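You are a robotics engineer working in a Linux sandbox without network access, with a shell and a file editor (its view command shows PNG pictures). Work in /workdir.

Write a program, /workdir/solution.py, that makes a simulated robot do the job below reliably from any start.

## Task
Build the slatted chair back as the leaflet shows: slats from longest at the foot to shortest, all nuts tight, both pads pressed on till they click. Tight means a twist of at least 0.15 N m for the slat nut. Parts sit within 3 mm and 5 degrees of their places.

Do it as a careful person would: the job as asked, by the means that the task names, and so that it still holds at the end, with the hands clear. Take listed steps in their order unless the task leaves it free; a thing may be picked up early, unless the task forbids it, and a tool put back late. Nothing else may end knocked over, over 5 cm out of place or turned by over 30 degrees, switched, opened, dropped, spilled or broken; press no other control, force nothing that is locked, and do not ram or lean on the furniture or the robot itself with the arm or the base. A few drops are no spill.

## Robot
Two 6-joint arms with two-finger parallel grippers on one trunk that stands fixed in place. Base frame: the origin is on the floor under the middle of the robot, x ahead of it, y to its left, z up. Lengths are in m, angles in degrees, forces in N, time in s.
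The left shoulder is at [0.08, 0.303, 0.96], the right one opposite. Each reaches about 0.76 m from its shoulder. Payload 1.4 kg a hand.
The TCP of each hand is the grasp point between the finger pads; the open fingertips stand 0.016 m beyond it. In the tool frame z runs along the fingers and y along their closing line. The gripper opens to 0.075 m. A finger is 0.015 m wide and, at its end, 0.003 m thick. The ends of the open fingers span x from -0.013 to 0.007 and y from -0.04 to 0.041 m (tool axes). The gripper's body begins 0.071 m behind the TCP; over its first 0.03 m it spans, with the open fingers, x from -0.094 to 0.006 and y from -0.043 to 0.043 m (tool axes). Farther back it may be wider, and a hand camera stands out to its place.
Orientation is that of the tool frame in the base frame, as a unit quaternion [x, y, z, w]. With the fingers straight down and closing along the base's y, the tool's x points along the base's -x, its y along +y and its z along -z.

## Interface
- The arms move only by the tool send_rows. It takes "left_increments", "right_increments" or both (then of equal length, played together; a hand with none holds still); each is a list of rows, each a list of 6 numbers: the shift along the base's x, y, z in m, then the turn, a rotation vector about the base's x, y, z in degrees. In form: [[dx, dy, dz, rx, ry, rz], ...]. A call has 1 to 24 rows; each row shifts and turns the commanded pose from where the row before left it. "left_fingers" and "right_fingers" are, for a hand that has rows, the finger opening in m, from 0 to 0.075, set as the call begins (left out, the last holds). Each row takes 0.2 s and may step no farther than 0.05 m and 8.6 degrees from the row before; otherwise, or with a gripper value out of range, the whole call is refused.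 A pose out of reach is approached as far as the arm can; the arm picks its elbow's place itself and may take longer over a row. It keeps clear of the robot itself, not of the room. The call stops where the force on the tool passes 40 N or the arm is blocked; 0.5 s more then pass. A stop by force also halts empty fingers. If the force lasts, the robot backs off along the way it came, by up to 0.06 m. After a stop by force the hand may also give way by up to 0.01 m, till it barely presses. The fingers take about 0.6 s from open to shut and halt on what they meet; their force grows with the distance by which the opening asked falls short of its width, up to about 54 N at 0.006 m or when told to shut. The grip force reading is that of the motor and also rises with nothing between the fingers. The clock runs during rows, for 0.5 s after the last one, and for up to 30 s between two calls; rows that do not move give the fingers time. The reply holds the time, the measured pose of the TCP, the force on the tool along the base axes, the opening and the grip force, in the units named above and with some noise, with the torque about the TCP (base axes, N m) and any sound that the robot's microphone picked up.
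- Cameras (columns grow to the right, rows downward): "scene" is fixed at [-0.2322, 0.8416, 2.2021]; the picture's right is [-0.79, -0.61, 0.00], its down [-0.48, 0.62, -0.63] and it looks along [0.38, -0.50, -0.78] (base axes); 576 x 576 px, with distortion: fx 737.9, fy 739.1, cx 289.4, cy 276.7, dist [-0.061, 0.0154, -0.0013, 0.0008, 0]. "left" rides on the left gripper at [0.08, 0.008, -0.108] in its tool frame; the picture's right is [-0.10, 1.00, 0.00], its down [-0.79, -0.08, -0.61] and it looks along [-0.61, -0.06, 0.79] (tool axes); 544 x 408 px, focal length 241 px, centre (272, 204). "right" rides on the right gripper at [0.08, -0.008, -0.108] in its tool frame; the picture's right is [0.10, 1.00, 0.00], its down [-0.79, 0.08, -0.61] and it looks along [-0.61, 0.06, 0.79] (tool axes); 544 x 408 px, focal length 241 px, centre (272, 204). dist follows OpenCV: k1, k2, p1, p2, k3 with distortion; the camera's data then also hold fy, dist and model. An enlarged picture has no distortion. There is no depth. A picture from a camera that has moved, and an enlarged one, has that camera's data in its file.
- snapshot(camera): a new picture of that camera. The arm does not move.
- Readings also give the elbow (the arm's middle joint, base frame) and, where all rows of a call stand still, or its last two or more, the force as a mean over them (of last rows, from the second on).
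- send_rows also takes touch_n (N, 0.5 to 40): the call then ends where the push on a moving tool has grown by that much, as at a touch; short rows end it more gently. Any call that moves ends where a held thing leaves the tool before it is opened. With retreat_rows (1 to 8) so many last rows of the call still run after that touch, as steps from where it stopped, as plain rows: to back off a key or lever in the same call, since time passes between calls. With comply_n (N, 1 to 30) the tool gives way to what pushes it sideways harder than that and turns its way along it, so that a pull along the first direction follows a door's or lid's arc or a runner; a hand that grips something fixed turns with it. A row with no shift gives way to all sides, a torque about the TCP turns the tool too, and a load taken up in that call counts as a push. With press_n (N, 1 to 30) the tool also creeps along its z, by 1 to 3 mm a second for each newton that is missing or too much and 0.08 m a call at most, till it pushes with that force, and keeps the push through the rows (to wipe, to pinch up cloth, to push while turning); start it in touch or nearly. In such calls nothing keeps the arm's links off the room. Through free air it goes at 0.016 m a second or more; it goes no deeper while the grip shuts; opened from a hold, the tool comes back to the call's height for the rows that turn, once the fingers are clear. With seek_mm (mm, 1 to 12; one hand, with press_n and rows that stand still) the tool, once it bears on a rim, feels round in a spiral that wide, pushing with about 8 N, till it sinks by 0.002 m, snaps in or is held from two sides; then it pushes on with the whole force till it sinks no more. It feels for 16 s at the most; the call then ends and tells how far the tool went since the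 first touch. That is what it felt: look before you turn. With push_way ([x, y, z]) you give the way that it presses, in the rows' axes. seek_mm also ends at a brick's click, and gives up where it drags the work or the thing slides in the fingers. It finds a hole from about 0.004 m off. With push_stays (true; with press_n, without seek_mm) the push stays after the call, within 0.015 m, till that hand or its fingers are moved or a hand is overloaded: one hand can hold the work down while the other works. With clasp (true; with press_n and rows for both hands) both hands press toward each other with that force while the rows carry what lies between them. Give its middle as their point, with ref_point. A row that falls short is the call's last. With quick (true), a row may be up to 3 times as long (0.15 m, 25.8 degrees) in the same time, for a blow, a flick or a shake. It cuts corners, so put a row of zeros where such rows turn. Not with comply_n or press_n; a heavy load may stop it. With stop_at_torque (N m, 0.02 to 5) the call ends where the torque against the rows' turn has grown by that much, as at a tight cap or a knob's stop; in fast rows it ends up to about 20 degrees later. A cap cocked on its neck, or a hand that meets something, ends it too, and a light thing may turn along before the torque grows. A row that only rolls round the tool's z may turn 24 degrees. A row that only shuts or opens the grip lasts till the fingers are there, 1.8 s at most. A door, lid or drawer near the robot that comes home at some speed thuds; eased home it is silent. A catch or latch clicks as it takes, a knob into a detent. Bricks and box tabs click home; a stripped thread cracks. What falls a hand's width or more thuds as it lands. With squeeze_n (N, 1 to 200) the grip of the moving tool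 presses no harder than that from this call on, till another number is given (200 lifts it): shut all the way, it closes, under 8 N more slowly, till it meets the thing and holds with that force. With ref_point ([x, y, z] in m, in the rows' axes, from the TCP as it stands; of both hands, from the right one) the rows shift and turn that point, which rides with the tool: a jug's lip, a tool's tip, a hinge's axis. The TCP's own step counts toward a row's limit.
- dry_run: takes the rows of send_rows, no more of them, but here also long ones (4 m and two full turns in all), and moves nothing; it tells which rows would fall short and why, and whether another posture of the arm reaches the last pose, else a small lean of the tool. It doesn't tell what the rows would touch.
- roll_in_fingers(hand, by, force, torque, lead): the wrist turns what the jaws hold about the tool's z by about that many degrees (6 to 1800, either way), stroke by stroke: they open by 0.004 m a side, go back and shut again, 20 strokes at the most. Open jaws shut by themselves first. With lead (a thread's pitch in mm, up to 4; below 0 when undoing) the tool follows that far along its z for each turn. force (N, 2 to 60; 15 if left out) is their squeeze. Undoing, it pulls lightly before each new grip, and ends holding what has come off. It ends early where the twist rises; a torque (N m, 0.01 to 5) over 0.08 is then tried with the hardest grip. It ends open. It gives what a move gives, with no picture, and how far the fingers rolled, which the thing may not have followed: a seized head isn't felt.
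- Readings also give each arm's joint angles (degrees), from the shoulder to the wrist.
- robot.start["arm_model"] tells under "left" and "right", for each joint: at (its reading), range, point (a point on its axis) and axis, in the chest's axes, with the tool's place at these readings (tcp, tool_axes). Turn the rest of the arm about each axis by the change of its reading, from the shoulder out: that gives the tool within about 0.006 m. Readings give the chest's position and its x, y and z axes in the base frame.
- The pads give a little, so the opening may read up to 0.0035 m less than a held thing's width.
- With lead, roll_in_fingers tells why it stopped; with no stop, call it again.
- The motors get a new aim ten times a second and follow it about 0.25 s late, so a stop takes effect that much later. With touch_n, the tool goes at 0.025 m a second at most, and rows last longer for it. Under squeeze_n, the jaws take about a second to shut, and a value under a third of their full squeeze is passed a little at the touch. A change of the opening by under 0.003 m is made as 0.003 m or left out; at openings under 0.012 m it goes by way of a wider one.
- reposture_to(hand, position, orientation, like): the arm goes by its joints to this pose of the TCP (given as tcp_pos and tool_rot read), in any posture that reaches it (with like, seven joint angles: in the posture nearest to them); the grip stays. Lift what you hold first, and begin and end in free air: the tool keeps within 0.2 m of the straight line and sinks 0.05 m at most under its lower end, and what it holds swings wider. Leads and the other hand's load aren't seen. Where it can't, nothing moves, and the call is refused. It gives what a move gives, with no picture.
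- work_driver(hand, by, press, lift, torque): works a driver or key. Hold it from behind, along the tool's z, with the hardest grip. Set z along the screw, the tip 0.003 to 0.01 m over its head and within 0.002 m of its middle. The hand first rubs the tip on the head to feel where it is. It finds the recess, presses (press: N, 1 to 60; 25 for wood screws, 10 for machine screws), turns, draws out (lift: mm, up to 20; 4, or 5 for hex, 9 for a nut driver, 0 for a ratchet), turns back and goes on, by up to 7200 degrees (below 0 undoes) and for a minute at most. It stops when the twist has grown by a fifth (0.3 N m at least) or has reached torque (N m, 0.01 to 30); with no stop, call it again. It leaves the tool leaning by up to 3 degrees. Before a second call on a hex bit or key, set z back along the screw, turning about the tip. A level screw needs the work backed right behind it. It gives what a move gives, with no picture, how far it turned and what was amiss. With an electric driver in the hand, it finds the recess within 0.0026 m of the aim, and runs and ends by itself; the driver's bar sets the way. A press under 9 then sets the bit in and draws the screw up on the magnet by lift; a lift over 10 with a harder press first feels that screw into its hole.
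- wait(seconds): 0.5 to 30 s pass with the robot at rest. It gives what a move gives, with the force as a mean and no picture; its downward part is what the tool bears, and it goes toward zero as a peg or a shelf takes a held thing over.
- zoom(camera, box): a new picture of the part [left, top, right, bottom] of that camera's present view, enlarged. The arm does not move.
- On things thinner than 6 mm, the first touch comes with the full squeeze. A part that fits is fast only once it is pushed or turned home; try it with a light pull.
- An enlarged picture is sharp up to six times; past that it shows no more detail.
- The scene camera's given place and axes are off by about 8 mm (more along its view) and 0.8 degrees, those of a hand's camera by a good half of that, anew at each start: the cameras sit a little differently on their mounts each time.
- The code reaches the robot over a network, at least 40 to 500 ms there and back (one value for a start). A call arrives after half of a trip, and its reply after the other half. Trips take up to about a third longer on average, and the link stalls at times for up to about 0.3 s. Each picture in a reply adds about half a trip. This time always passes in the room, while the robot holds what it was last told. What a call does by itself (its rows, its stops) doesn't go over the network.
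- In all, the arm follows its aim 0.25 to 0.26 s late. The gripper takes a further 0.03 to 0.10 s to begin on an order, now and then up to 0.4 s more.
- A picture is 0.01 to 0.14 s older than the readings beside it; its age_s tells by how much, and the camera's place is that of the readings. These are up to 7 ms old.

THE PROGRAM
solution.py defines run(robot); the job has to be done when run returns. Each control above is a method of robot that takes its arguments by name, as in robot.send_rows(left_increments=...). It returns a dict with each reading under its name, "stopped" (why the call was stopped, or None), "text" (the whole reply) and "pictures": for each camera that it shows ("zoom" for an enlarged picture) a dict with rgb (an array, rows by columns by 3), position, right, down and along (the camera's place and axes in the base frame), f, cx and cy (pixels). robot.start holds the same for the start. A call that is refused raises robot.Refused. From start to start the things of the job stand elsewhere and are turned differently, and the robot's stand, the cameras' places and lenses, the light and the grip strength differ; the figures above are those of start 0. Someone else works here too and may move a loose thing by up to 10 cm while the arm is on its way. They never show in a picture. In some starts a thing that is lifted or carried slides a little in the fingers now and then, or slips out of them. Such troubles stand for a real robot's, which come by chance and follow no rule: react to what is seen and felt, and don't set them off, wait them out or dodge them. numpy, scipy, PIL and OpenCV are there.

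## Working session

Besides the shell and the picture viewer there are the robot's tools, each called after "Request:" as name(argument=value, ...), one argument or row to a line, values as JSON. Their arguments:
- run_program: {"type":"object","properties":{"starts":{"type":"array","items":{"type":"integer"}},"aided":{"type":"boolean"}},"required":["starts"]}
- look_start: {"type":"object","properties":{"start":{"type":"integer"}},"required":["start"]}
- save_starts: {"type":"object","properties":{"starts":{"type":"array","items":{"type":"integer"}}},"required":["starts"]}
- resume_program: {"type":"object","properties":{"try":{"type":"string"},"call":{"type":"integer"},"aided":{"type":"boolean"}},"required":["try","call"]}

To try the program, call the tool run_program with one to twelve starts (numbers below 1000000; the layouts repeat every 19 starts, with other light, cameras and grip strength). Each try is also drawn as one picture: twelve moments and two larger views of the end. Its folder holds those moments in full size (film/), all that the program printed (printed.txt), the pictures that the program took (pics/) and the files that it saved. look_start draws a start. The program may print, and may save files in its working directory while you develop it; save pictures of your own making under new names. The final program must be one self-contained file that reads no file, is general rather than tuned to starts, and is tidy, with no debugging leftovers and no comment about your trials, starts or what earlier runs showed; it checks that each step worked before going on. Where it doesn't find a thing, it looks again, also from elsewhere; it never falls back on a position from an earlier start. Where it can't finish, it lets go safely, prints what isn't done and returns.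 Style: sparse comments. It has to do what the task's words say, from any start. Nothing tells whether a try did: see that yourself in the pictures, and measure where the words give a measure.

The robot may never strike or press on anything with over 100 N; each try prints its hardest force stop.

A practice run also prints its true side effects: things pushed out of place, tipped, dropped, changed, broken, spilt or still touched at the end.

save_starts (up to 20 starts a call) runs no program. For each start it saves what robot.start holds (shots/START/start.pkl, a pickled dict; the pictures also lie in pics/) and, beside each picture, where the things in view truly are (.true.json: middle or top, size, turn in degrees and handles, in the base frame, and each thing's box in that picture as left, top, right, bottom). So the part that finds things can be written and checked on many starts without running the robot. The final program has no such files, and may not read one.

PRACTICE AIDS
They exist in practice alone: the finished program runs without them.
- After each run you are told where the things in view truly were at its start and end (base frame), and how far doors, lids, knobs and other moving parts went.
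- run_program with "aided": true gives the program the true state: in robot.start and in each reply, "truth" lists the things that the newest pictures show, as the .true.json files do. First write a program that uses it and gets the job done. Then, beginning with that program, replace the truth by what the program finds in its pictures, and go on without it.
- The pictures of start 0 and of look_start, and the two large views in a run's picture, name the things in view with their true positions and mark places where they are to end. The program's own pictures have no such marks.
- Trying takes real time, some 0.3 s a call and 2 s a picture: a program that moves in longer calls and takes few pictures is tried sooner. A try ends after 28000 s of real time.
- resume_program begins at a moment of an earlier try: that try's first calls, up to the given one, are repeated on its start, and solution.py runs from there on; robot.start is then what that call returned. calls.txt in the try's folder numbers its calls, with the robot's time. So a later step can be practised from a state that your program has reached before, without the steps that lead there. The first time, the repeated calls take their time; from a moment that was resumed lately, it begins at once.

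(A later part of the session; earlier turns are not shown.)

```bash
cd /workdir; cat src/e_parts.py src/f_job.py
```

```text
@dataclass(eq=False)
class Kind:
    """A sort of part; lengths in mm.

    centre is the height at which it is gripped; middle and rest are the usual heights of its outline and its bottom
    above the table. It looks the same when turned by period, and may come to lie at one of its slopes.
    The fingers close along one of its yaws, and their tips stay one of tips above its lowest point.
    """
    name: str
    shape: Shape
    colour: str
    size: tuple
    centre: float
    middle: float
    rest: float
    period: int
    slopes: tuple = ()
    squeeze: float = 200
    yaws: tuple = (0, 180)
    leans: tuple = (0,)
    tips: tuple = (2.5,)

    def width(self, grip):
        return self.size[int(abs(grip[1, 0]) < .7)]

    def tumbled(self, T):
        """The poses about T in which it may lie when it is not flat."""
        ways, spins = ((0, 180), (0,)) if self.size[0] > 100 else (range(0, 360, 30), (0, self.period / 2))
        return [T @ shift(z=self.centre) @ turn(z=way) @ turn(x=angle) @ turn(z=spin) @ shift(z=-self.centre)
                for angle in self.slopes for way in ways for spin in spins]

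    def grips(self, T):
        """The ways to take it at T: a cost, the tool pose, and its pose in the tool frame once the fingers are shut."""
        centred, floor = T @ shift(z=self.centre), self.shape.lowest(T)
        for yaw, lean, tips in itertools.product(self.yaws, self.leans, self.tips):
            across = (T @ turn(z=yaw))[:3, 1]
            rise = np.arcsin(np.clip(across[2], -1, 1)) / DEG
            lean, way = np.clip(rise + lean, -18, 18), np.arctan2(-across[0], across[1]) / DEG
            if abs(lean - rise) > 25:
                continue
            squared = nudge(centred, np.r_[0, 0, 0, turn(z=way)[:3, 0] * (lean - rise) * DEG]) @ shift(z=-self.centre)
            squared[2, 3] += max(0, floor - self.shape.lowest(squared))
            for tilt in TILTS:
                R = down(way, tilt, lean)
                dip = 6 * np.sin(abs(tilt) * DEG) + (self.width(inv(R) @ T) / 2 + 7) * np.sin(abs(lean) * DEG)
                depth = min(self.centre - tips, ((centred[2, 3] - floor) / MM - tips - dip) / -R[2, 2])
                tool = pose(p=centred[:3, 3]) @ R @ shift(z=depth - 16)
                grip = inv(tool) @ squared
                cost = (tilt ** 2 + (180 - slope(grip)) ** 2) / 600 + abs(lean - rise) / 6 + abs(lean) / 12
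                yield cost + (tips - self.tips[0]) / 4, tool, grip


TILTS = (0, 8, -8, 15, -16, 21, 27)
SPINE = Kind('spine', spine_shape(), 'grey', (363, 56), 8, 14, 0, 360, leans=(0, -5, 5), tips=(4,))
BUFFER = Kind('buffer', buffer_shape(), 'black', (36, 32), 6, 11, 3, 180, (25, 50, 90), 20, (0, 90, 180, 270))
NUT = Kind('nut', nut_shape(), 'grey', (25, 25), 9, 24, 13, 45, (25, 51, 90), 30, range(0, 360, 45), (0, -5, 5), (3.5,))
PAD = Kind('pad', pad_shape(), 'black', (74, 52), 15, 27, 9, 180, (20, 40), 30, leans=range(-15, 16, 3), tips=(3,))
SLATS = [Kind(f'{name} slat', slat_shape(length, keys), 'teal', (length, 40), 3.3, 32, 21, 180, (20, 40), tips=(-4, .7))
         for name, length, keys in (('extra long', 320, (-KEY_AT, KEY_AT)), ('long', 284, ()), ('medium', 248, ()),
                                    ('short', 212, ()))]


@dataclass(eq=False)
class Step:
    """One part and its seat on the spine, or on the part of the step base.

    The part meets its post travel mm above the seat and, until it is fastened, stands proud mm above it.
    rests are places on the spine where it can wait for a new grip.
    """
    name: str
    kind: Kind
    seat: np.ndarray
    travel: float
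    rests: list
    proud: int = 0
    base: 'Step' = None


def leaflet():
    slat, nut, pad = BAR_TOP + BUFFER_HEIGHT, BAR_TOP + BUFFER_HEIGHT + SLAT_HEIGHT + 1, KEY_FOOT + 1

    def on_slats(places, out, rise, yaw):
        incline = (bow(out + 20) - bow(out - 20)) / 40 / DEG
        return [shift(x, 0, slat + SLAT_HEIGHT) @ turn(z=90 * way) @ shift(out, 0, rise) @ turn(y=-incline) @ turn(z=yaw)
                for x in places for way in (-1, 1)]
    on_bar = [shift(x + 40, 0, BAR_TOP) @ turn(z=yaw) for x in POSTS[:3] for yaw in (0, 90)]
    on_foot = [shift(-161, 0, FOOT_TOP) @ turn(z=90)]
    across_slats = on_slats(POSTS[1:3] + 40, 43, 1, 90)
    buffers = [Step(f'buffer {k + 1}', BUFFER, shift(x, 0, BAR_TOP), POST_TOP - BAR_TOP, on_bar) for k, x in enumerate(POSTS)]
    slats = [Step(kind.name, kind, shift(x, 0, slat) @ turn(z=90), POST_TOP - slat, on_foot) for kind, x in zip(SLATS, POSTS)]
    nuts = [Step(f'nut {k + 1}', NUT, shift(x, 0, nut), STUD_TOP - nut, on_slats(POSTS[1:], 36, .2, 0), 6) for k, x in enumerate(POSTS)]
    pads = [Step(f'pad {k + 1}', PAD, shift(x, 0, pad), KEY_TOP - pad, across_slats, 2, slats[0])
            for k, x in enumerate((KEY_AT, -KEY_AT))]
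    return buffers + slats + nuts + pads


def recognise(views, kind, T, reach, others=(), fresh=False):
    """The best fit of a part within about reach mm of T, or None; fresh if T comes from its colour alone."""
    long = kind.size[0] > 100

    def best_of(guesses, height, tilt):
        prior = spread(np.eye(3), np.array([reach, reach, height]), np.array([tilt, tilt, 10]))
        fits = [fit(views, kind.shape, guess, prior, others, (5, 3, 1.5, 1)) for guess in guesses]
        return max((f for f in fits if f.count > 60 and f.score > (.6 if long else .68)
                    and ((f.score > .72 and not fresh) or colours_agree(views, kind, f.T, others, .7 * (not fresh)))),
                   key=lambda f: f.score, default=None)
    yaws = range(0, kind.period, 15) if kind is NUT or (fresh and not long) else (-2, 0, 2) if fresh else (0,)
    guesses = [T] + slide(views[not long], kind.shape, [T @ turn(z=yaw) for yaw in yaws], reach, others)[:3]
    best = best_of(guesses, *((8, 2 if long else 8) if fresh else (4, 1 if long else 4)))
    if fresh and not (best and best.score > .8):
        tumbled = best_of(slide(views[not long], kind.shape, kind.tumbled(T), reach, others), 8, 10)
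        if tumbled and tumbled.score > (best.score + .03 if best else 0):
            best = tumbled
    if not best or slope(best.T) > 20:
        return best
    ray = (best.T - views[0].T)[:3, 3]
    flat = pose(p=ray / ray[2] * (T - best.T)[2, 3]) @ level(best.T)
    flat = fit(views, kind.shape, flat, spread(np.eye(3), np.array([reach, reach, 3]), np.array([.4, .4, 10])), others)
    return flat if flat.score > best.score - (.05 if kind is PAD else .025) else best


def find_spine(view, table):
    """The spine, wholly in sight anywhere in a wide picture, however wrong the camera's pose still is."""
    (inside, _), (outside, _) = SPINE.shape.probes

    def share(colour, points, poses):
        return np.prod(view.probe(colour, np.array([move(T, points) for T in poses])), 0).mean(1)
    guesses = [pose(p=(patch - view.T)[:3, 3] * far) @ patch @ shift(along, across) @ turn(z=yaw + end)
               for patch in patches(view, SPINE, table, 3) for far in np.arange(-.25, .16, .05)
               for along in range(-75, 76, 15) for across in (-10, 0, 10) for yaw in (-4, 0, 4) for end in (0, 180)]
    if not guesses:
        return None
    scores = share('grey', inside, guesses) + share('table', outside, guesses)
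    fits = [fit([view], SPINE.shape, guess, spread(np.eye(3), 20, 5), (), (10, 6, 4, 2, 1))
            for guess in slide(view, SPINE.shape, [guesses[k] for k in np.argsort(-scores)[:20]], 15)[:6]]
    fits = [f for f in fits if f.score > .55 and share('grey', inside, [f.T]) > .7
            and share('table', outside, [f.T]) > .55]
    return max(fits, key=lambda f: f.score, default=None)


class Calibration:
    """Finds the true kinematics of both arms, and the spine, from views of the spine."""

    def __init__(self, arms, spine):
        self.arms, self.spine, self.sights, self.misfits = arms, level(spine), [], []
        self.covariance = np.diag(np.r_[Arm.SPREAD, Arm.SPREAD, [.03] * 3, .1] ** 2)

    def add(self, arm, view, found):
        """Take in one view, unless it is at odds with all that is known so far."""
        sight = arm, view.q, view.play, inv(view.T) @ found.T
        noise = np.linalg.inv(found.information + np.eye(6)) + spread(np.eye(3), .5, .12)
        e, J = self.jacobian(*sight)
        if e @ np.linalg.solve(J @ self.covariance @ J.T + noise, e) < 15 ** 2:
            self.sights.append((*sight, np.linalg.cholesky(np.linalg.inv(noise)).T))
            for _ in range(3):
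                self.solve()

    def jacobian(self, arm, q, play, seen):
        """How the spine's place as seen, less its true place, changes with each unknown."""
        here, J, first = arm.camera(q, play) @ seen, np.zeros((6, 52)), 24 * self.arms.index(arm)
        for k, d in enumerate(np.eye(24) * 1e-5):
            J[:, first + k] = gap(arm.camera(q, play, arm.errors + d) @ seen, here) / 1e-5
        J[[0, 1, 2, 5], range(48, 52)] = -1
        return gap(here, self.spine), J

    def solve(self):
        prior = np.r_[Arm.SPREAD, Arm.SPREAD, [1] * 4] ** -2.
        pull = prior * np.r_[np.ravel([Arm.USUAL - arm.errors for arm in self.arms]), np.zeros(4)]
        terms = [(weight @ e, weight @ J) for *sight, weight in self.sights for e, J in [self.jacobian(*sight)]]
        self.misfits = np.zeros(len(terms))
        for scale in (64, 64, 32, 16, 8, 6, 4, 4):
            trust = 1 / (1 + (self.misfits / scale) ** 4)
            self.covariance = np.linalg.inv(np.diag(prior) + sum(t * J.T @ J for t, (_, J) in zip(trust, terms)))
            step = self.covariance @ (pull - sum(t * J.T @ e for t, (e, J) in zip(trust, terms)))
            self.misfits = np.array([norm(e + J @ step) for e, J in terms])
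        for k, arm in enumerate(self.arms):
            arm.errors = arm.errors + step[24 * k:24 * k + 24]
        self.spine = nudge(self.spine, np.r_[step[48:51], 0, 0, step[51]])

    def count(self, arm):
        """How many of this arm's views agree."""
        return sum(sight[0] is arm and misfit < 8 for sight, misfit in zip(self.sights, self.misfits))

    def doubt(self, arm, q):
        """Covariance of where the spine will be seen from the joint angles q."""
        _, J = self.jacobian(arm, q, arm.play, inv(arm.camera(q, arm.play)) @ self.spine)
        return J @ self.covariance @ J.T


def fit_fingers(arm, views):
    """Find the fingers in pictures that were all taken at the present opening."""
    eye = arm.mount @ nudge(np.eye(4), np.r_[0, 0, 0, arm.errors[Arm.MOUNT][3:]])
    for view in views:
        view.T = eye
        view.cover(eye, arm.width, None)
    shape, prior = fingers_shape(arm.width), spread(np.eye(3), 6, .3)
    guesses = slide(views[0], shape, [shift(*d * np.array([.6, 0, -.8])) for d in (-10, -5, 0, 5, 10)], 14)[:2]
    found = max((fit(views, shape, guess, prior, (), (4, 2, 1)) for guess in guesses), key=lambda f: f.score)
    if found.score < .5:
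        raise Trouble(f'the {arm.name} camera does not show its fingers')
    arm.eye, arm.eye_doubt = inv(found.T) @ eye, 1




CLEAR = 68


def outline(T, length, width):
    return move(T, ring(length, width, 1, 10, n=2) * MM)


class Bench:
    """Moves the hands over the table and keeps track of what stands on it."""

    def __init__(self, robot):
        self.link = Link(robot)
        self.arms = self.left, self.right = self.link.arms
        self.spine, self.origin, self.table, self.fitted = None, None, .74, {}
        self.lost, self.last_seen = False, None

    def things(self, but=None):
        """The spine and what is on it, as shapes with their poses."""
        parts = [(step.kind.shape, self.spine @ T) for step, T in self.fitted.items() if step is not but]
        return [(SPINE.shape, self.spine)] + parts

    def raised(self, arm, T):
        """The tool pose T at a height where the hand and its load pass over everything, drawn in if need be."""
        lowest = (T @ shift(z=16))[2, 3] - 3 * MM
        if arm.held:
            lowest = min(lowest, (T @ arm.grip)[2, 3])
        clear = CLEAR + 26 * any(step.kind is PAD for step in self.fitted)
        T = pose(p=UP * max(0, self.table + clear * MM - lowest)) @ T
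        inward = unit(np.r_[arm.chain.point[0, :2] - T[:2, 3], 0])
        return next((U for d in range(0, 80, 4) if arm.joints(U := pose(p=inward * d * MM) @ T) is not None), T)

    def go(self, arm, *poses, **options):
        arrived = arm.go(*poses, **options)
        if arm.held and arm.width < arm.held.size[1] - 8:
            name, arm.held, self.last_seen = arm.held.name, None, arm.tool()[:2, 3]
            raise Trouble(f'the {name} slipped out of the {arm.name} hand')
        if not arrived:
            raise Trouble(f'the {arm.name} arm was stopped on its way')

    def rise(self, arm, still=0, **options):
        here = arm.tool()
        high, halfway = self.raised(arm, here), shift(z=18) @ here
        if high[2, 3] > here[2, 3] + 6 * MM:
            poses = [halfway, high] if high[2, 3] > halfway[2, 3] and arm.joints(halfway) is not None else [high]
            self.go(arm, *poses, still=still, **options)
        if arm.astray:
            arm.reset()

    def travel(self, arm, T, still=5, **options):
        other = self.arms[arm is self.left]
        if norm((other.tool() - T)[:2, 3]) < .36 or other.tool()[1, 3] * other.side < .22:
            self.park(other)
        self.rise(arm)
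        self.go(arm, self.raised(arm, T), still=still, **options)

    def park(self, arm):
        self.rise(arm)
        self.go(arm, pose(p=[.22, .58 * arm.side, np.clip(arm.tool()[2, 3], .88, .93)]) @ down(50 * arm.side), still=0)

    def look_over(self, arm, points, heights=(.17,), **options):
        """A wide picture from high up, with the points as clear of the fingers as can be; None if out of reach."""
        choices, middle = [], points.mean(0)
        for yaw, tilt, lean in itertools.product(range(-90, 91, 45), (0, 10, 20), (-8, 0, 8)):
            R = down(yaw, tilt, lean)
            eye = R @ arm.eye
            ray = eye[:3, :3] @ [0, -.42, 1]
            for height, back in itertools.product(heights, (0, .04, .08, .14)):
                p = middle - eye[:3, 3] + ray * (self.table + height + eye[2, 3] - middle[2]) / ray[2]
                T = pose(p=p + back * unit(np.r_[arm.chain.point[0, :2] - p[:2], 0])) @ R
                P = move(inv(T @ arm.eye), points)
                worst = np.maximum(np.abs(P[:, 0]) / P[:, 2], np.abs(P[:, 1] / P[:, 2] + .44) / .34).max()
                choices.append((max(worst, .85) + abs(yaw) / 900 + abs(lean) / 200 + tilt / 400 + back + height, T))
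        for _, T in sorted(choices, key=lambda choice: choice[0]):
            if T[0, 3] > .2 and arm.joints(T, margin=4) is not None:
                self.travel(arm, T, **options)
                return arm.snapshot()
        return None

    def search_spine(self, arm, **options):
        spots = [(.41, 0), (.48, .04), (.34, .04), (.41, -.1), (.41, .12), (.54, 0), (.27, 0)]
        places = [self.spine] * (self.spine is not None) + [pose(p=[*spot, self.table]) @ turn(z=90) for spot in spots]
        for place in places:
            view = self.look_over(arm, outline(place, 400, 130), **options)
            if found := view and find_spine(view, self.table):
                return view, found
        raise Trouble('the spine is not to be seen')

    def calibrate(self):
        self.park(self.left)
        self.park(self.right)
        calibration = None
        for arm in self.arms:
            arm.errors = Arm.USUAL.copy()
        for arm in self.arms:
            view, found = self.search_spine(arm, fingers=40)
            calibration = calibration or Calibration(self.arms, found.T)
            calibration.add(arm, view, found)
            self.spine, self.table = calibration.spine, calibration.spine[2, 3]
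            views, candidates = [], self.viewpoints(arm)
            while candidates and len(views) < 16 and calibration.count(arm) < 11:
                doubts = [calibration.doubt(arm, q) for q in candidates]
                k = int(np.argmax([np.linalg.slogdet(P + spread(np.eye(3), .5, .12))[1] for P in doubts]))
                self.go(arm, arm.tool(candidates.pop(k)), still=5)
                view, P = arm.snapshot(), doubts[k] + spread(np.eye(3), 1, .3)
                views.append(view)
                guess = slide(view, SPINE.shape, [calibration.spine], min(30, 3 * np.trace(P[:3, :3]) ** .5 / MM))
                found = fit([view], SPINE.shape, (guess or [calibration.spine])[0], 4 * P, (), (8, 5, 3, 2, 1))
                if found := found if found.score > .62 else find_spine(view, self.table):
                    calibration.add(arm, view, found)
            if calibration.count(arm) < 8:
                raise Trouble('the views of the spine do not agree')
            fit_fingers(arm, [arm.zoom(view, (arm.tool() @ shift(z=4))[:3, 3], 30)] + views)
        self.spine, self.table = calibration.spine, calibration.spine[2, 3]
        self.origin = self.spine[:2, 3].copy()

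    def viewpoints(self, arm):
        """Joint angles of many different poses from which the camera sees most of the spine."""
        random, found = np.random.default_rng(1), []
        landmarks = move(self.spine, np.c_[np.r_[POSTS, -160], np.zeros(5), np.full(5, 20)] * MM)
        for _ in range(4000):
            offset = random.uniform([-.2, -.12, .115], [.02, .3, .19]) * [1, arm.side, 1]
            T = pose(p=self.spine[:3, 3] + offset) @ down(*random.uniform([-110, -12, -10], [110, 28, 10]))
            P = move(inv(T @ arm.eye), landmarks)
            in_sight = (np.abs(P[:, 0]) < P[:, 2]) & (P[:, 1] > -.72 * P[:, 2]) & (P[:, 1] < 0)
            if in_sight.sum() > 3 and T[0, 3] > .22 and (q := arm.joints(T, margin=4)) is not None:
                found.append(q)
            if len(found) == 50:
                break
        return found

    def see_spine(self, arm, views, reaches=(4, 30), loose=(), but=None):
        """Take the spine's pose afresh from these pictures: by its own edges, or else with all that is on it."""
        loose = list(loose) + ([(arm.held.shape, arm.tool() @ arm.grip)] if arm.held else [])
        whole = Group([(shape, inv(self.spine) @ T) for shape, T in self.things(but)])
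        flat = pose(p=[*self.spine[:2, 3], self.table]) @ turn(z=heading(self.spine))
        for reach, (shape, others) in itertools.product(reaches, ((SPINE.shape, self.things(but)[1:] + loose), (whole, loose))):
            yaws = range(-9, 10, 3) if reach < 50 else range(-24, 25, 4)
            guesses = [flat] if reach < 5 else slide(views[0], shape, [flat @ turn(z=yaw) for yaw in yaws], reach, others)
            prior = spread(np.eye(3), np.array([reach, reach, 2]), np.array([.4, .4, reach / 4]))
            found = max((fit(views, shape, pose(p=[*T[:2, 3], self.table]) @ turn(z=heading(T)), prior, others,
                             (9,) * (reach > 50) + (5, 3, 1.5, 1)) for T in guesses[:3]), key=lambda f: f.score, default=None)
            if found and found.score > (.55 if reach < 5 else .62) and found.count > 80:
                self.spine, self.lost = found.T, False
                return
        self.lost = True
        raise Trouble('the spine is not where it was')

    def see_grip(self, arm, views):
        """Take the held part's pose in the fingers afresh from these pictures."""
        kind, tool = arm.held, arm.tool()
        views = views if kind in SLATS else views[-1:]
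        fits, spins = [], (0, -15, 15) if kind is NUT else (0,)
        rolls = [(roll, swing) for roll in range(-20, 21, 10) for swing in range(-36, 37, 6)]
        for reach, turns, sway in ((8, [(0, 0)], (2, 1.5 if kind is PAD else 8)), (22, rolls, (6, 8))):
            prior = spread(tool, np.array([4, .8, 4]), np.array([*sway, 10 if kind is NUT else 1.5]))
            guesses = [tool @ shift(z=8) @ turn(*way) @ shift(z=-8) @ arm.grip @ turn(z=spin) for way in turns for spin in spins]
            guesses = guesses[:3] * (reach < 10) + slide(views[-1], kind.shape, guesses, reach)[:reach // 5]
            fits += [fit(views, kind.shape, guess, prior, self.things(), (4, 2.5, 1.5, 1)) for guess in guesses]
            found = max(fits, key=lambda f: f.score)
            if found.score > .68:
                break
        if found.score < .5:
            raise Trouble(f'the {kind.name} is not to be seen in the {arm.name} hand')
        spin = round(heading(inv(found.T) @ tool @ arm.grip) / kind.period) * kind.period
        arm.grip = inv(tool) @ found.T @ turn(z=spin)
```

```bash
cd /workdir; sed -n 1,260p src/g_job.py
```

```text
def cheapest(options):
    return min(options, key=lambda option: option[0], default=(np.inf, None, None))


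def righted(grip):
    """The attitude of the tool in which a part with this grip stands most nearly upright."""
    normal = grip[:3, 2]
    tilt = np.arctan2(-normal[0], -normal[2]) / DEG
    return down(0, np.clip(tilt, -16, 27), np.clip(np.arcsin(normal[1]) / DEG, -18, 18))


class Job(Bench):
    def __init__(self, robot):
        super().__init__(robot)
        self.steps, self.done = leaflet(), []
        self.waiting, self.shunned, self.failures = None, [], 0
        self.random = np.random.default_rng(0)

    def seat(self, step):
        return self.spine @ self.fitted.get(step.base, np.eye(4)) @ step.seat

    def holding(self, arm, T, width, margin, but=None):
        """The effort of the tool pose T, unless the hand would touch the assembly there."""
        effort = arm.effort(T, margin)
        if effort < np.inf:
            points = move(T, hand_points(width))
            if any(shape.touches(move(inv(U), points), .3) for shape, U in self.things(but)):
                return np.inf
        return effort

    def placing(self, arm, kind, grip, place, margin=2):
        """The easiest way to put a held part at place: its effort and the part's pose."""
        options = []
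        for yaw in range(0, 360, kind.period):
            T = place @ turn(z=yaw) @ inv(grip)
            effort = self.holding(arm, T, kind.width(grip) + 8, margin)
            if effort < np.inf:
                effort += arm.effort(shift(z=25) @ T, margin)
            options.append((effort, place @ turn(z=yaw)))
        return cheapest(options)

    def seating(self, arm, step, grip, margin=2):
        return self.placing(arm, step.kind, grip, self.seat(step), margin)

    def best_pick(self, kind, T, then, view=None, limit=np.inf):
        """The cheapest way to take a part at T, counting then(arm, grip) for what follows: cost, arm, tool pose, grip."""
        best = limit, None, None, None
        grips = [(cost + self.failures * self.random.random(), tool, grip) for cost, tool, grip in kind.grips(T)]
        for (cost, tool, grip), arm in itertools.product(sorted(grips, key=lambda entry: entry[0]), self.arms):
            opening = kind.width(grip) + 16
            if cost < best[0]:
                cost += self.holding(arm, tool, opening, 1)
            if cost < best[0] and view:
                cost += 8 * self.crowding(view, kind, T, tool, opening)
            if cost < best[0]:
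                best = cheapest([best, (cost + then(arm, grip), arm, tool, grip)])
        return best

    def crowding(self, view, kind, T, tool, opening):
        """How much of the room that the fingertips need is not seen to be free."""
        P = move(tool, np.array([(x, side * (opening / 2 + y), 16) for side in (-1, 1) for x in (-8, 0, 8) for y in (-3, 1, 5)]) * MM)
        (table, seen), (board, _) = view.probe('table', P), view.probe('board', P)
        taken = 1 - np.maximum(table, board * (P[:, 2] > self.table + 10 * MM))
        seen &= ~view.hidden(P, [(kind.shape, T)])
        return np.where(seen, taken, .1).mean()

    def onward(self, step):
        """The places where the part can wait, each with the cost of taking it from there to its seat."""
        found = []
        for rest in step.rests:
            T, corners = self.spine @ rest, ring(*step.kind.size, min(step.kind.size) / 4, 5) * MM
            if not any(shape.touches(move(inv(U) @ T, corners), 1) for shape, U in self.things()):
                cost, arm, *_ = self.best_pick(step.kind, T, lambda arm, grip: 2 * self.seating(arm, step, grip)[0], limit=9)
                found += [(cost, rest)] if arm else []
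        return found

    def relaying(self, arm, step, grip, onward, margin=2):
        return cheapest((cost + effort, inv(self.spine) @ T) for cost, rest in onward
                        for effort, T in [self.placing(arm, step.kind, grip, self.spine @ rest, margin)])

    def plan(self, step, T, view):
        """The best hand and grip for a part at T, with a change of grip on the way if that is needed."""
        kind = step.kind
        best = self.best_pick(kind, T, lambda arm, grip: 2 * self.seating(arm, step, grip)[0], view)
        if best[0] > 9:
            onward = self.onward(step)
            best = cheapest([best, self.best_pick(kind, T, lambda arm, grip: 5 + self.relaying(arm, step, grip, onward)[0], view)])
        if best[0] > 18:
            best = cheapest([best, self.best_pick(kind, T, lambda arm, grip: 15 + slope(righted(grip) @ grip) / 4, view)])
        return best

    def parts_in(self, arm, wide, kind, glimpsed=None):
        """Yields the loose parts of this kind in a wide picture just taken; those half in sight go to glimpsed."""
        alike = [(step.kind.shape, self.spine @ T) for step, T in self.fitted.items() if step.kind.colour == kind.colour]
        taken = [T for _, T in alike] + self.shunned
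        for T in patches(wide, kind, self.table, 10, alike + [(SPINE.shape, self.spine)] * (kind.colour == SPINE.colour)):
            T, found = centred(wide, kind, T) if kind in SLATS else T, None
            if any(norm((T - U)[:2, 3]) < .02 for U in taken):
                continue
            if colour_match(wide, kind, T, self.things(), 0) > (.35 if kind is NUT else .5):
                views = [wide, arm.zoom(wide, (T @ shift(z=8))[:3, 3], min(70, kind.size[0] + 10))]
                found = recognise(views, kind, T, 12, self.things(), fresh=True)
            if found and all(norm((found.T - U)[:2, 3]) > .012 for U in taken):
                yield found.T
            elif glimpsed is not None and not wide.shows(outline(T, *kind.size)) and colour_match(wide, kind, T) > .5:
                glimpsed.append(T)

    def sightings(self, kind):
        """Yields loose parts of this kind with the picture that shows them, looking farther and farther afield."""
        if self.waiting is not None:
            rest, self.waiting = self.waiting, None
            yield self.spine @ rest, None
        side, size = (1, (340, 240)) if kind in SLATS else (-1, (200, 260))
        start = self.origin + [0, .33 * side] if self.last_seen is None else self.last_seen
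        spots = [self.origin + [x, y] for x in (-.07, .1) for y in np.arange(-.45, .5, .18)]
        areas = [outline(pose(p=[*spot, self.table]), *size) for spot in [start] + sorted(spots, key=lambda spot: norm(spot - start))]
        followed = []
        while areas:
            area, glimpsed = areas.pop(0), []
            arm = self.arms[int(area[:, 1].mean() < 0)]
            wide = self.look_over(arm, area, (.17, .22, .27), fingers=0)
            for T in self.parts_in(arm, wide, kind, glimpsed) if wide else ():
                yield T, wide
            for T in glimpsed[1::-1]:
                if all(norm((T - U)[:2, 3]) > .05 for U in followed):
                    followed.append(T)
                    areas.insert(0, outline(T, *np.add(kind.size, 50)))

    def pick(self, step):
        kind = step.kind
        for T, view in self.sightings(kind):
            _, arm, tool, grip = self.plan(step, T, view)
            if arm:
                break
        else:
            self.shunned.clear()
            raise Trouble(f'no {kind.name} is to be seen within reach')
        for _ in range(4):
            self.travel(arm, tool, fingers=kind.width(grip) + 16)
            looker, views = arm, arm.look((T @ shift(z=8))[:3, 3], min(55, kind.size[0] + 5))
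            found = recognise(views, kind, T, 8, self.things())
            parts = [found.T] if found else list(self.parts_in(arm, views[0], kind))
            if not parts:
                self.shunned.append(T)
                raise Trouble(f'the {kind.name} is not where it was')
            T = min(parts, key=lambda part: norm((part - T)[:2, 3]))
            _, arm, tool, grip = self.plan(step, T, views[0])
            if not arm:
                self.shunned.append(T)
                raise Trouble(f'there is no way to take the {kind.name}')
            if found and arm is looker and norm(gap(tool, arm.tool())[3:]) < 30 * DEG:
                break
        else:
            self.travel(arm, tool, fingers=kind.width(grip) + 16)
        self.last_seen = T[:2, 3]
        self.grasp(arm, kind, tool, kind.width(grip))
        arm.held, arm.grip, self.last_seen = kind, grip, None
        return arm

    def grasp(self, arm, kind, tool, width):
        above = shift(z=22) @ tool
        self.go(arm, above if arm.joints(above) is not None else self.raised(arm, tool), fingers=width + 16)
        self.go(arm, tool, speed=8)
        arm.settle(tool, 1.5)
        if arm.tool()[2, 3] > tool[2, 3] + 3.5 * MM:
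            raise Trouble(f'the fingers do not get down beside the {kind.name}')
        arm.rest(2, fingers=0, squeeze_n=kind.squeeze)
        if not -5 < arm.width - width < 3:
            arm.rest(2, fingers=width + 16)
            raise Trouble(f'the fingers did not close on the {kind.name}')

    def release(self, arm):
        arm.held = None
        arm.rest(2, fingers=arm.width + 10)
        self.rise(arm, still=5)

    def pull_spine(self):
        """Draw the spine towards the robot, so that both hands reach its posts."""
        far = self.spine[0, 3] / MM - 322
        if far < 15:
            return
        view = self.look_over(self.right, outline(shift(-far / 2 - 30) @ self.spine, 380, far + 60))
        rim = move(self.spine, np.c_[np.r_[-170, -140, POSTS, 160], np.r_[-50, -50, [-28] * 5], np.zeros(7)] * MM)
        for far in np.arange(far, 0, -10):
            table, seen = view.probe('table', move(shift(-far - 12), rim))
            if seen.sum() > 3 and table[seen].mean() > .7:
                break
        options = []
        for x in POSTS[:3] + 40:
            T = self.spine @ shift(x)
            options.append(self.best_pick(SPINE, T, lambda arm, grip: abs(x) / 30 + arm.effort(shift(-far - 8) @ T @ inv(grip), 1)))
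        _, arm, tool, _ = cheapest(options)
        if not arm:
            raise Trouble('the spine is out of reach')
        hold = inv(self.spine) @ tool
        self.travel(arm, self.spine @ hold, fingers=75)
        self.see_spine(arm, [arm.snapshot()])
        self.grasp(arm, SPINE, self.spine @ hold, SPINE.size[1])
        hold = inv(self.spine) @ arm.tool()
        self.go(arm, shift(-far - 8, 0, 2) @ self.spine @ hold, speed=10, free=False)
        self.spine = arm.tool() @ inv(hold)
        self.go(arm, arm.tool(), free=False)
        self.release(arm)
        self.see_spine(arm, [arm.snapshot()], (10, 30))

    def sight(self, arm, step):
        """Look at the held part and at what it is to go onto."""
        views = arm.look((arm.tool() @ arm.grip @ shift(z=3))[:3, 3], 45 if step.kind is PAD else 32)
        self.see_grip(arm, views)
        self.see_spine(arm, views)
        if step.base:
            others = self.things(step.base) + [(arm.held.shape, arm.tool() @ arm.grip)]
            found = fit(views, step.base.kind.shape, self.spine @ self.fitted[step.base], spread(self.spine, 1.5, np.array([1, 1, 2])), others)
            if found.score > .5:
                self.fitted[step.base] = inv(self.spine) @ found.T

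    def lower(self, arm, T):
        """Set the held part down with the tool at T and let go; returns where it stands."""
        self.go(arm, shift(z=12) @ T)
        self.go(arm, shift(z=-1.5) @ T, speed=5, free=False)
        place = arm.tool() @ arm.grip
        self.release(arm)
        return place

    def relay(self, arm, step, rest):
        """Put the part down on the assembly, from where a hand can take it better."""
        self.travel(arm, self.spine @ rest @ inv(arm.grip))
        self.sight(arm, step)
        self.waiting = inv(self.spine) @ self.lower(arm, self.spine @ rest @ inv(arm.grip))

    def put_down(self, arm):
        """Set the held part on a free spot of the table, as nearly upright as the hand can."""
        R, (length, width) = righted(arm.grip), arm.held.size
        drop = min(arm.held.shape.lowest(R @ arm.grip), move(R, hand_points(arm.width))[:, 2].min())
        room = np.mgrid[-length / 2 - 25:length / 2 + 26:5, -width / 2 - 30:width / 2 + 31:5, 0:1].reshape(3, -1).T * MM
        spots = sorted(itertools.product(np.arange(.28, .5, .02), np.arange(0, .62, .02) * arm.side, range(-90, 91, 30)),
                       key=lambda spot: abs(norm(spot[:2] - arm.chain.point[0, :2]) - .33) + abs(spot[2]) / 3000)
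        for middle in (.32, .5, .14):
            view = self.look_over(arm, outline(pose(p=[.35, middle * arm.side, self.table]), 200, 260), (.17, .22))
            for x, y, yaw in spots if view else ():
                place = pose(p=[x, y, self.table]) @ turn(z=yaw)
                T = pose(p=-drop * UP) @ place @ R
                if (np.prod(view.probe('table', move(place, room)), 0).min() > .4
                        and self.holding(arm, T, arm.width + 30, 3) + arm.effort(shift(z=25) @ T, 3) < 2):
                    self.travel(arm, T)
                    self.last_seen = self.lower(arm, T)[:2, 3]
                    return
        raise Trouble(f'there is nowhere to put the {arm.held.name} down')

    def fetch(self, step):
        """Returns the hand that holds the part in such a way that it can seat it."""
        for _ in range(5):
            arm = next((arm for arm in self.arms if arm.held), None) or self.pick(step)
            self.rise(arm, still=4)
            self.see_grip(arm, arm.look((arm.tool() @ arm.grip)[:3, 3], 45 if step.kind is PAD else 32))
            if self.seating(arm, step, arm.grip, .5 + min(self.failures, 2))[0] < np.inf:
                return arm
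            cost, rest, *_ = self.relaying(arm, step, arm.grip, self.onward(step), 0)
```

```bash
cd /workdir; sed -n 261,500p src/g_job.py
```

```text
            if cost < np.inf:
                self.relay(arm, step, rest)
            else:
                self.put_down(arm)
        raise Trouble(f'no hand can bring the {step.kind.name} to its seat')

    def insert(self, arm, step):
        """Bring the held part over its post and lower it until it has gone on."""
        spin = inv(self.seat(step)) @ self.seating(arm, step, arm.grip, .5)[1]

        def place(height):
            return shift(z=step.travel + height) @ self.seat(step) @ spin

        def tool(height):
            return place(height) @ inv(arm.grip)
        self.travel(arm, tool(0))
        self.sight(arm, step)
        self.go(arm, tool(20))
        hover, deeper, height = 4, 0, 20
        for _ in range(9):
            self.go(arm, tool(hover + 8))
            self.go(arm, tool(hover), speed=4, still=4, free=False)
            self.sight(arm, step)
            height = (arm.tool() @ arm.grip - place(0))[2, 3] / MM
            if -3.3 < height < deeper + 1.5 and hover < 8:
                hover += 2.5
                continue
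            if height > -3.3:
                ray = (arm.tool() @ arm.grip - arm.camera())[:3, 3]
                arm.land(place(-.8), inv(arm.tool()) @ pose(p=-ray / ray[2] * deeper * MM) @ arm.tool() @ arm.grip)
            self.go(arm, tool(-9), speed=3, free=False)
            self.sight(arm, step)
            height = (arm.tool() @ arm.grip - place(0))[2, 3] / MM
            if not -3.3 < height < 5:
                break
            deeper = height + .8
        if height > -3.3:
            raise Trouble(f'the {step.kind.name} does not go on')
        if not step.proud:
            self.go(arm, tool(-step.travel - 3), speed=4, free=False)

    def sits(self, step, proud):
        """Look, if need be from several sides, whether the part sits at its seat or up to proud mm above it."""
        arm = min(self.arms, key=lambda arm: norm((arm.tool() - self.seat(step))[:2, 3]))
        for look in range(3):
            if look or norm((arm.tool() - self.seat(step))[:2, 3]) > .05:
                arm = self.look_from(self.seat(step), look)
            views = arm.look((self.seat(step) @ shift(z=6))[:3, 3], 45 if step.kind is PAD else 32)
            self.see_spine(arm, views, loose=[(step.kind.shape, self.seat(step) @ shift(z=proud))], but=step)
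            found = recognise(views, step.kind, self.seat(step) @ shift(z=proud), 3 + 3 * look, self.things(step))
            for place in [self.seat(step) @ shift(z=z) for z in range(proud, -1, -2)] if found else []:
                off, ray = (found.T - place)[:3, 3], unit((place - views[0].T)[:3, 3])
                if (abs(off @ ray) < 10 * MM and norm(np.cross(off, ray)) < (2.3 + proud / 6) * MM
                        and slope(inv(place) @ found.T) < 4.5 + 1.5 * proud):
                    self.fitted[step], self.waiting = inv(self.spine) @ pose(p=-(off @ ray) * ray) @ found.T, None
                    return True
            if found:
                self.waiting = inv(self.spine) @ found.T
        return False

    def look_from(self, place, side):
        """Bring an open hand over the place, turned to one of three sides; returns its arm."""
        options = []
        for arm, yaw, tilt in itertools.product(self.arms, range(-90, 91, 15), (0, 10, 20)):
            T = pose(p=[*place[:2, 3], self.table + .11]) @ down(yaw, tilt)
            options.append((arm.effort(T, 2) + abs(yaw - (0, 60, -60)[side]) / 15 + tilt / 10, arm, T))
        _, arm, T = cheapest(options)
        self.travel(arm, T, fingers=75)
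        return arm

    def at_nut(self, step, yaw, lift=0):
        return pose(p=self.seat(step)[:3, 3]) @ shift(z=6 + lift) @ down(yaw) @ shift(z=-16)

    def stroke(self, step):
        """The hand that turns the nut farthest in one go, and the yaws that it passes."""
        options = []
        for arm in self.arms:
            def reached(yaw):
                return all(arm.joints(self.at_nut(step, yaw, lift), margin=3) is not None for lift in (0, 12))
            x, y = self.seat(step)[:2, 3] - arm.chain.point[0, :2]
            for fine, yaws in itertools.groupby(np.arctan2(y, x) / DEG + np.arange(120, -121, -8), reached):
                yaws = np.array(list(yaws))
                if fine and len(yaws) > 8:
                    options.append((15 * norm((arm.tool() - self.seat(step))[:2, 3]) - len(yaws), arm, yaws))
        if not options:
            raise Trouble('no hand can turn the nut')
        return cheapest(options)[1:]

    def twist(self, arm, step, start, angles, **options):
        """Turn the hand clockwise round the stud by these angles from the pose start; False if it ends early."""
        axis, path = pose(p=self.seat(step)[:3, 3]), [arm.q]
        for angle in angles:
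            q = arm.joints(axis @ shift(z=-angle / 250) @ turn(z=-angle) @ inv(axis) @ start, path[-1])
            path += [] if q is None else [q]
        return len(path) > 1 and arm.follow(path[1:], free=False, **options)

    def feels_tight(self, arm, step, idle):
        start = arm.tool()
        for angle in range(3, 37, 3):
            if not self.twist(arm, step, start, [angle], still=2) or (angle > 9 and arm.torque < idle + .07):
                return False
            if arm.torque > idle + .25:
                return True
        return False

    def tighten(self, step):
        """Screw the nut down stroke by stroke, until the wrist feels that it is tight."""
        (arm, yaws), idle = self.stroke(step), [.05]
        self.travel(arm, self.at_nut(step, yaws[0]), fingers=38)
        for _ in range(36):
            self.see_spine(arm, [arm.snapshot()])
            if (arm.tool() - self.at_nut(step, 0))[2, 3] > 25 * MM:
                self.go(arm, self.at_nut(step, yaws[0], 14))
            self.go(arm, self.at_nut(step, yaws[0]), speed=6)
            arm.settle(self.at_nut(step, yaws[0]), 1)
            arm.rest(1, fingers=0, squeeze_n=32)
            if not 21 < arm.width < 28:
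                raise Trouble('the fingers did not close on the nut')
            turned = self.twist(arm, step, arm.tool(), yaws[0] - yaws[1:], speed=42, still=0, stop_at_torque=.3)
            if turned and arm.torque < np.median(idle) + .12:
                idle.append(arm.torque)
                back = [self.at_nut(step, yaws[0] - short, 11) for short in (25, 0)]
                self.go(arm, shift(z=11) @ arm.tool(), *back, fingers=38, wait=2, speed=110, still=4, quick=True, free=False)
                continue
            tight = self.feels_tight(arm, step, np.median(idle))
            self.release(arm)
            if tight and self.sits(step, 0):
                return
            self.travel(arm, self.at_nut(step, yaws[0]), fingers=38)
        raise Trouble('the nut does not get tight')

    def pointing(self, arm, spot):
        """The tool pose that sets the shut fingertips on a spot of the assembly."""
        options = []
        for yaw, tilt in itertools.product(range(-40, 41, 10), (0, 5, 10)):
            T = pose(p=(self.spine @ spot)[:3, 3]) @ down(yaw, tilt) @ shift(z=-16)
            options.append((abs(yaw) / 45 + (tilt / 10) ** 2 + arm.effort(T, 2) + arm.effort(shift(z=-45) @ T, 0), T))
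        cost, T = cheapest(options)
        if cost == np.inf:
            raise Trouble(f'the {arm.name} hand does not reach')
        return T

    def touch(self, arm, spot):
        self.see_spine(arm, [arm.snapshot()])
        self.go(arm, shift(z=13) @ self.pointing(arm, spot))
        self.go(arm, shift(z=-3) @ self.pointing(arm, spot), speed=5, free=False)

    def click(self, step):
        """Press the pad home with the left hand while the right one keeps the spine from tipping."""
        pad = self.fitted[step] @ shift(z=29)
        bar = shift(POSTS[2] + 40, -12 * np.sign(pad[1, 3]), BAR_TOP)
        self.travel(self.right, self.pointing(self.right, bar), fingers=0)
        self.touch(self.right, bar)
        self.right.press(18)
        self.go(self.left, shift(z=28) @ self.pointing(self.left, pad), fingers=0, still=5)
        self.touch(self.left, pad)
        self.left.press(34, until_click=True)
        self.go(self.left, shift(z=22) @ self.pointing(self.left, pad), still=0)
        self.rise(self.right)
        if not self.link.clicks:
            raise Trouble('the pad does not click')

    def mount(self, step):
        if step not in self.fitted:
            arm = self.fetch(step)
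            self.link.clicks = 0
            self.insert(arm, step)
            self.fitted[step] = inv(self.spine) @ self.seat(step)
            self.release(arm)
        if not self.sits(step, step.proud):
            del self.fitted[step]
            self.last_seen = self.seat(step)[:2, 3]
            raise Trouble(f'the {step.kind.name} does not sit on its seat')
        if step.kind is NUT:
            self.tighten(step)
        if step.kind is PAD and not self.link.clicks:
            self.click(step)
        self.done.append(step)

    def recover(self):
        """Get both hands clear and, if the spine was lost from sight, find it again."""
        for arm in self.arms:
            self.rise(arm) if arm.held else self.release(arm)
        if self.lost:
            arm = min(self.arms, key=lambda arm: (bool(arm.held), -arm.side * self.spine[1, 3]))
            for height in (.17, .25):
                with contextlib.suppress(Trouble):
                    view = self.look_over(arm, outline(self.spine, 400, 200), (height,)) or arm.snapshot()
                    return self.see_spine(arm, [view], (10, 30, 110))
            self.spine, self.lost = self.search_spine(arm)[1].T, False

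    def attempt(self, action, *arguments):
        for self.failures in range(7):
            try:
                if self.failures:
                    self.recover()
                return action(*arguments)
            except Trouble as trouble:
                print(f'Trying again: {trouble}.')
        raise Trouble('it went wrong too often')

    def build(self):
        self.attempt(self.calibrate)
        self.attempt(self.pull_spine)
        for step in self.steps:
            self.attempt(self.mount, step)

    def leave(self):
        """Put down whatever is still held, and draw both hands back."""
        for arm in self.arms:
            with contextlib.suppress(Trouble):
                if arm.held:
                    self.put_down(arm)
            with contextlib.suppress(Trouble):
                if arm.held:
                    arm.go(pose(p=UP * (self.table - arm.tool()[2, 3])) @ arm.tool(), speed=5, free=False, touch_n=8)
                self.release(arm)
                self.park(arm)


def run(robot):
    job = Job(robot)
    try:
        job.build()
    except Trouble as trouble:
        print(f'Giving up: {trouble}.')
    finally:
        job.leave()
        missing = [step.name for step in job.steps if step not in job.done]
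        print(f'Not done: {", ".join(missing)}.' if missing else 'The chair back is built.')
```

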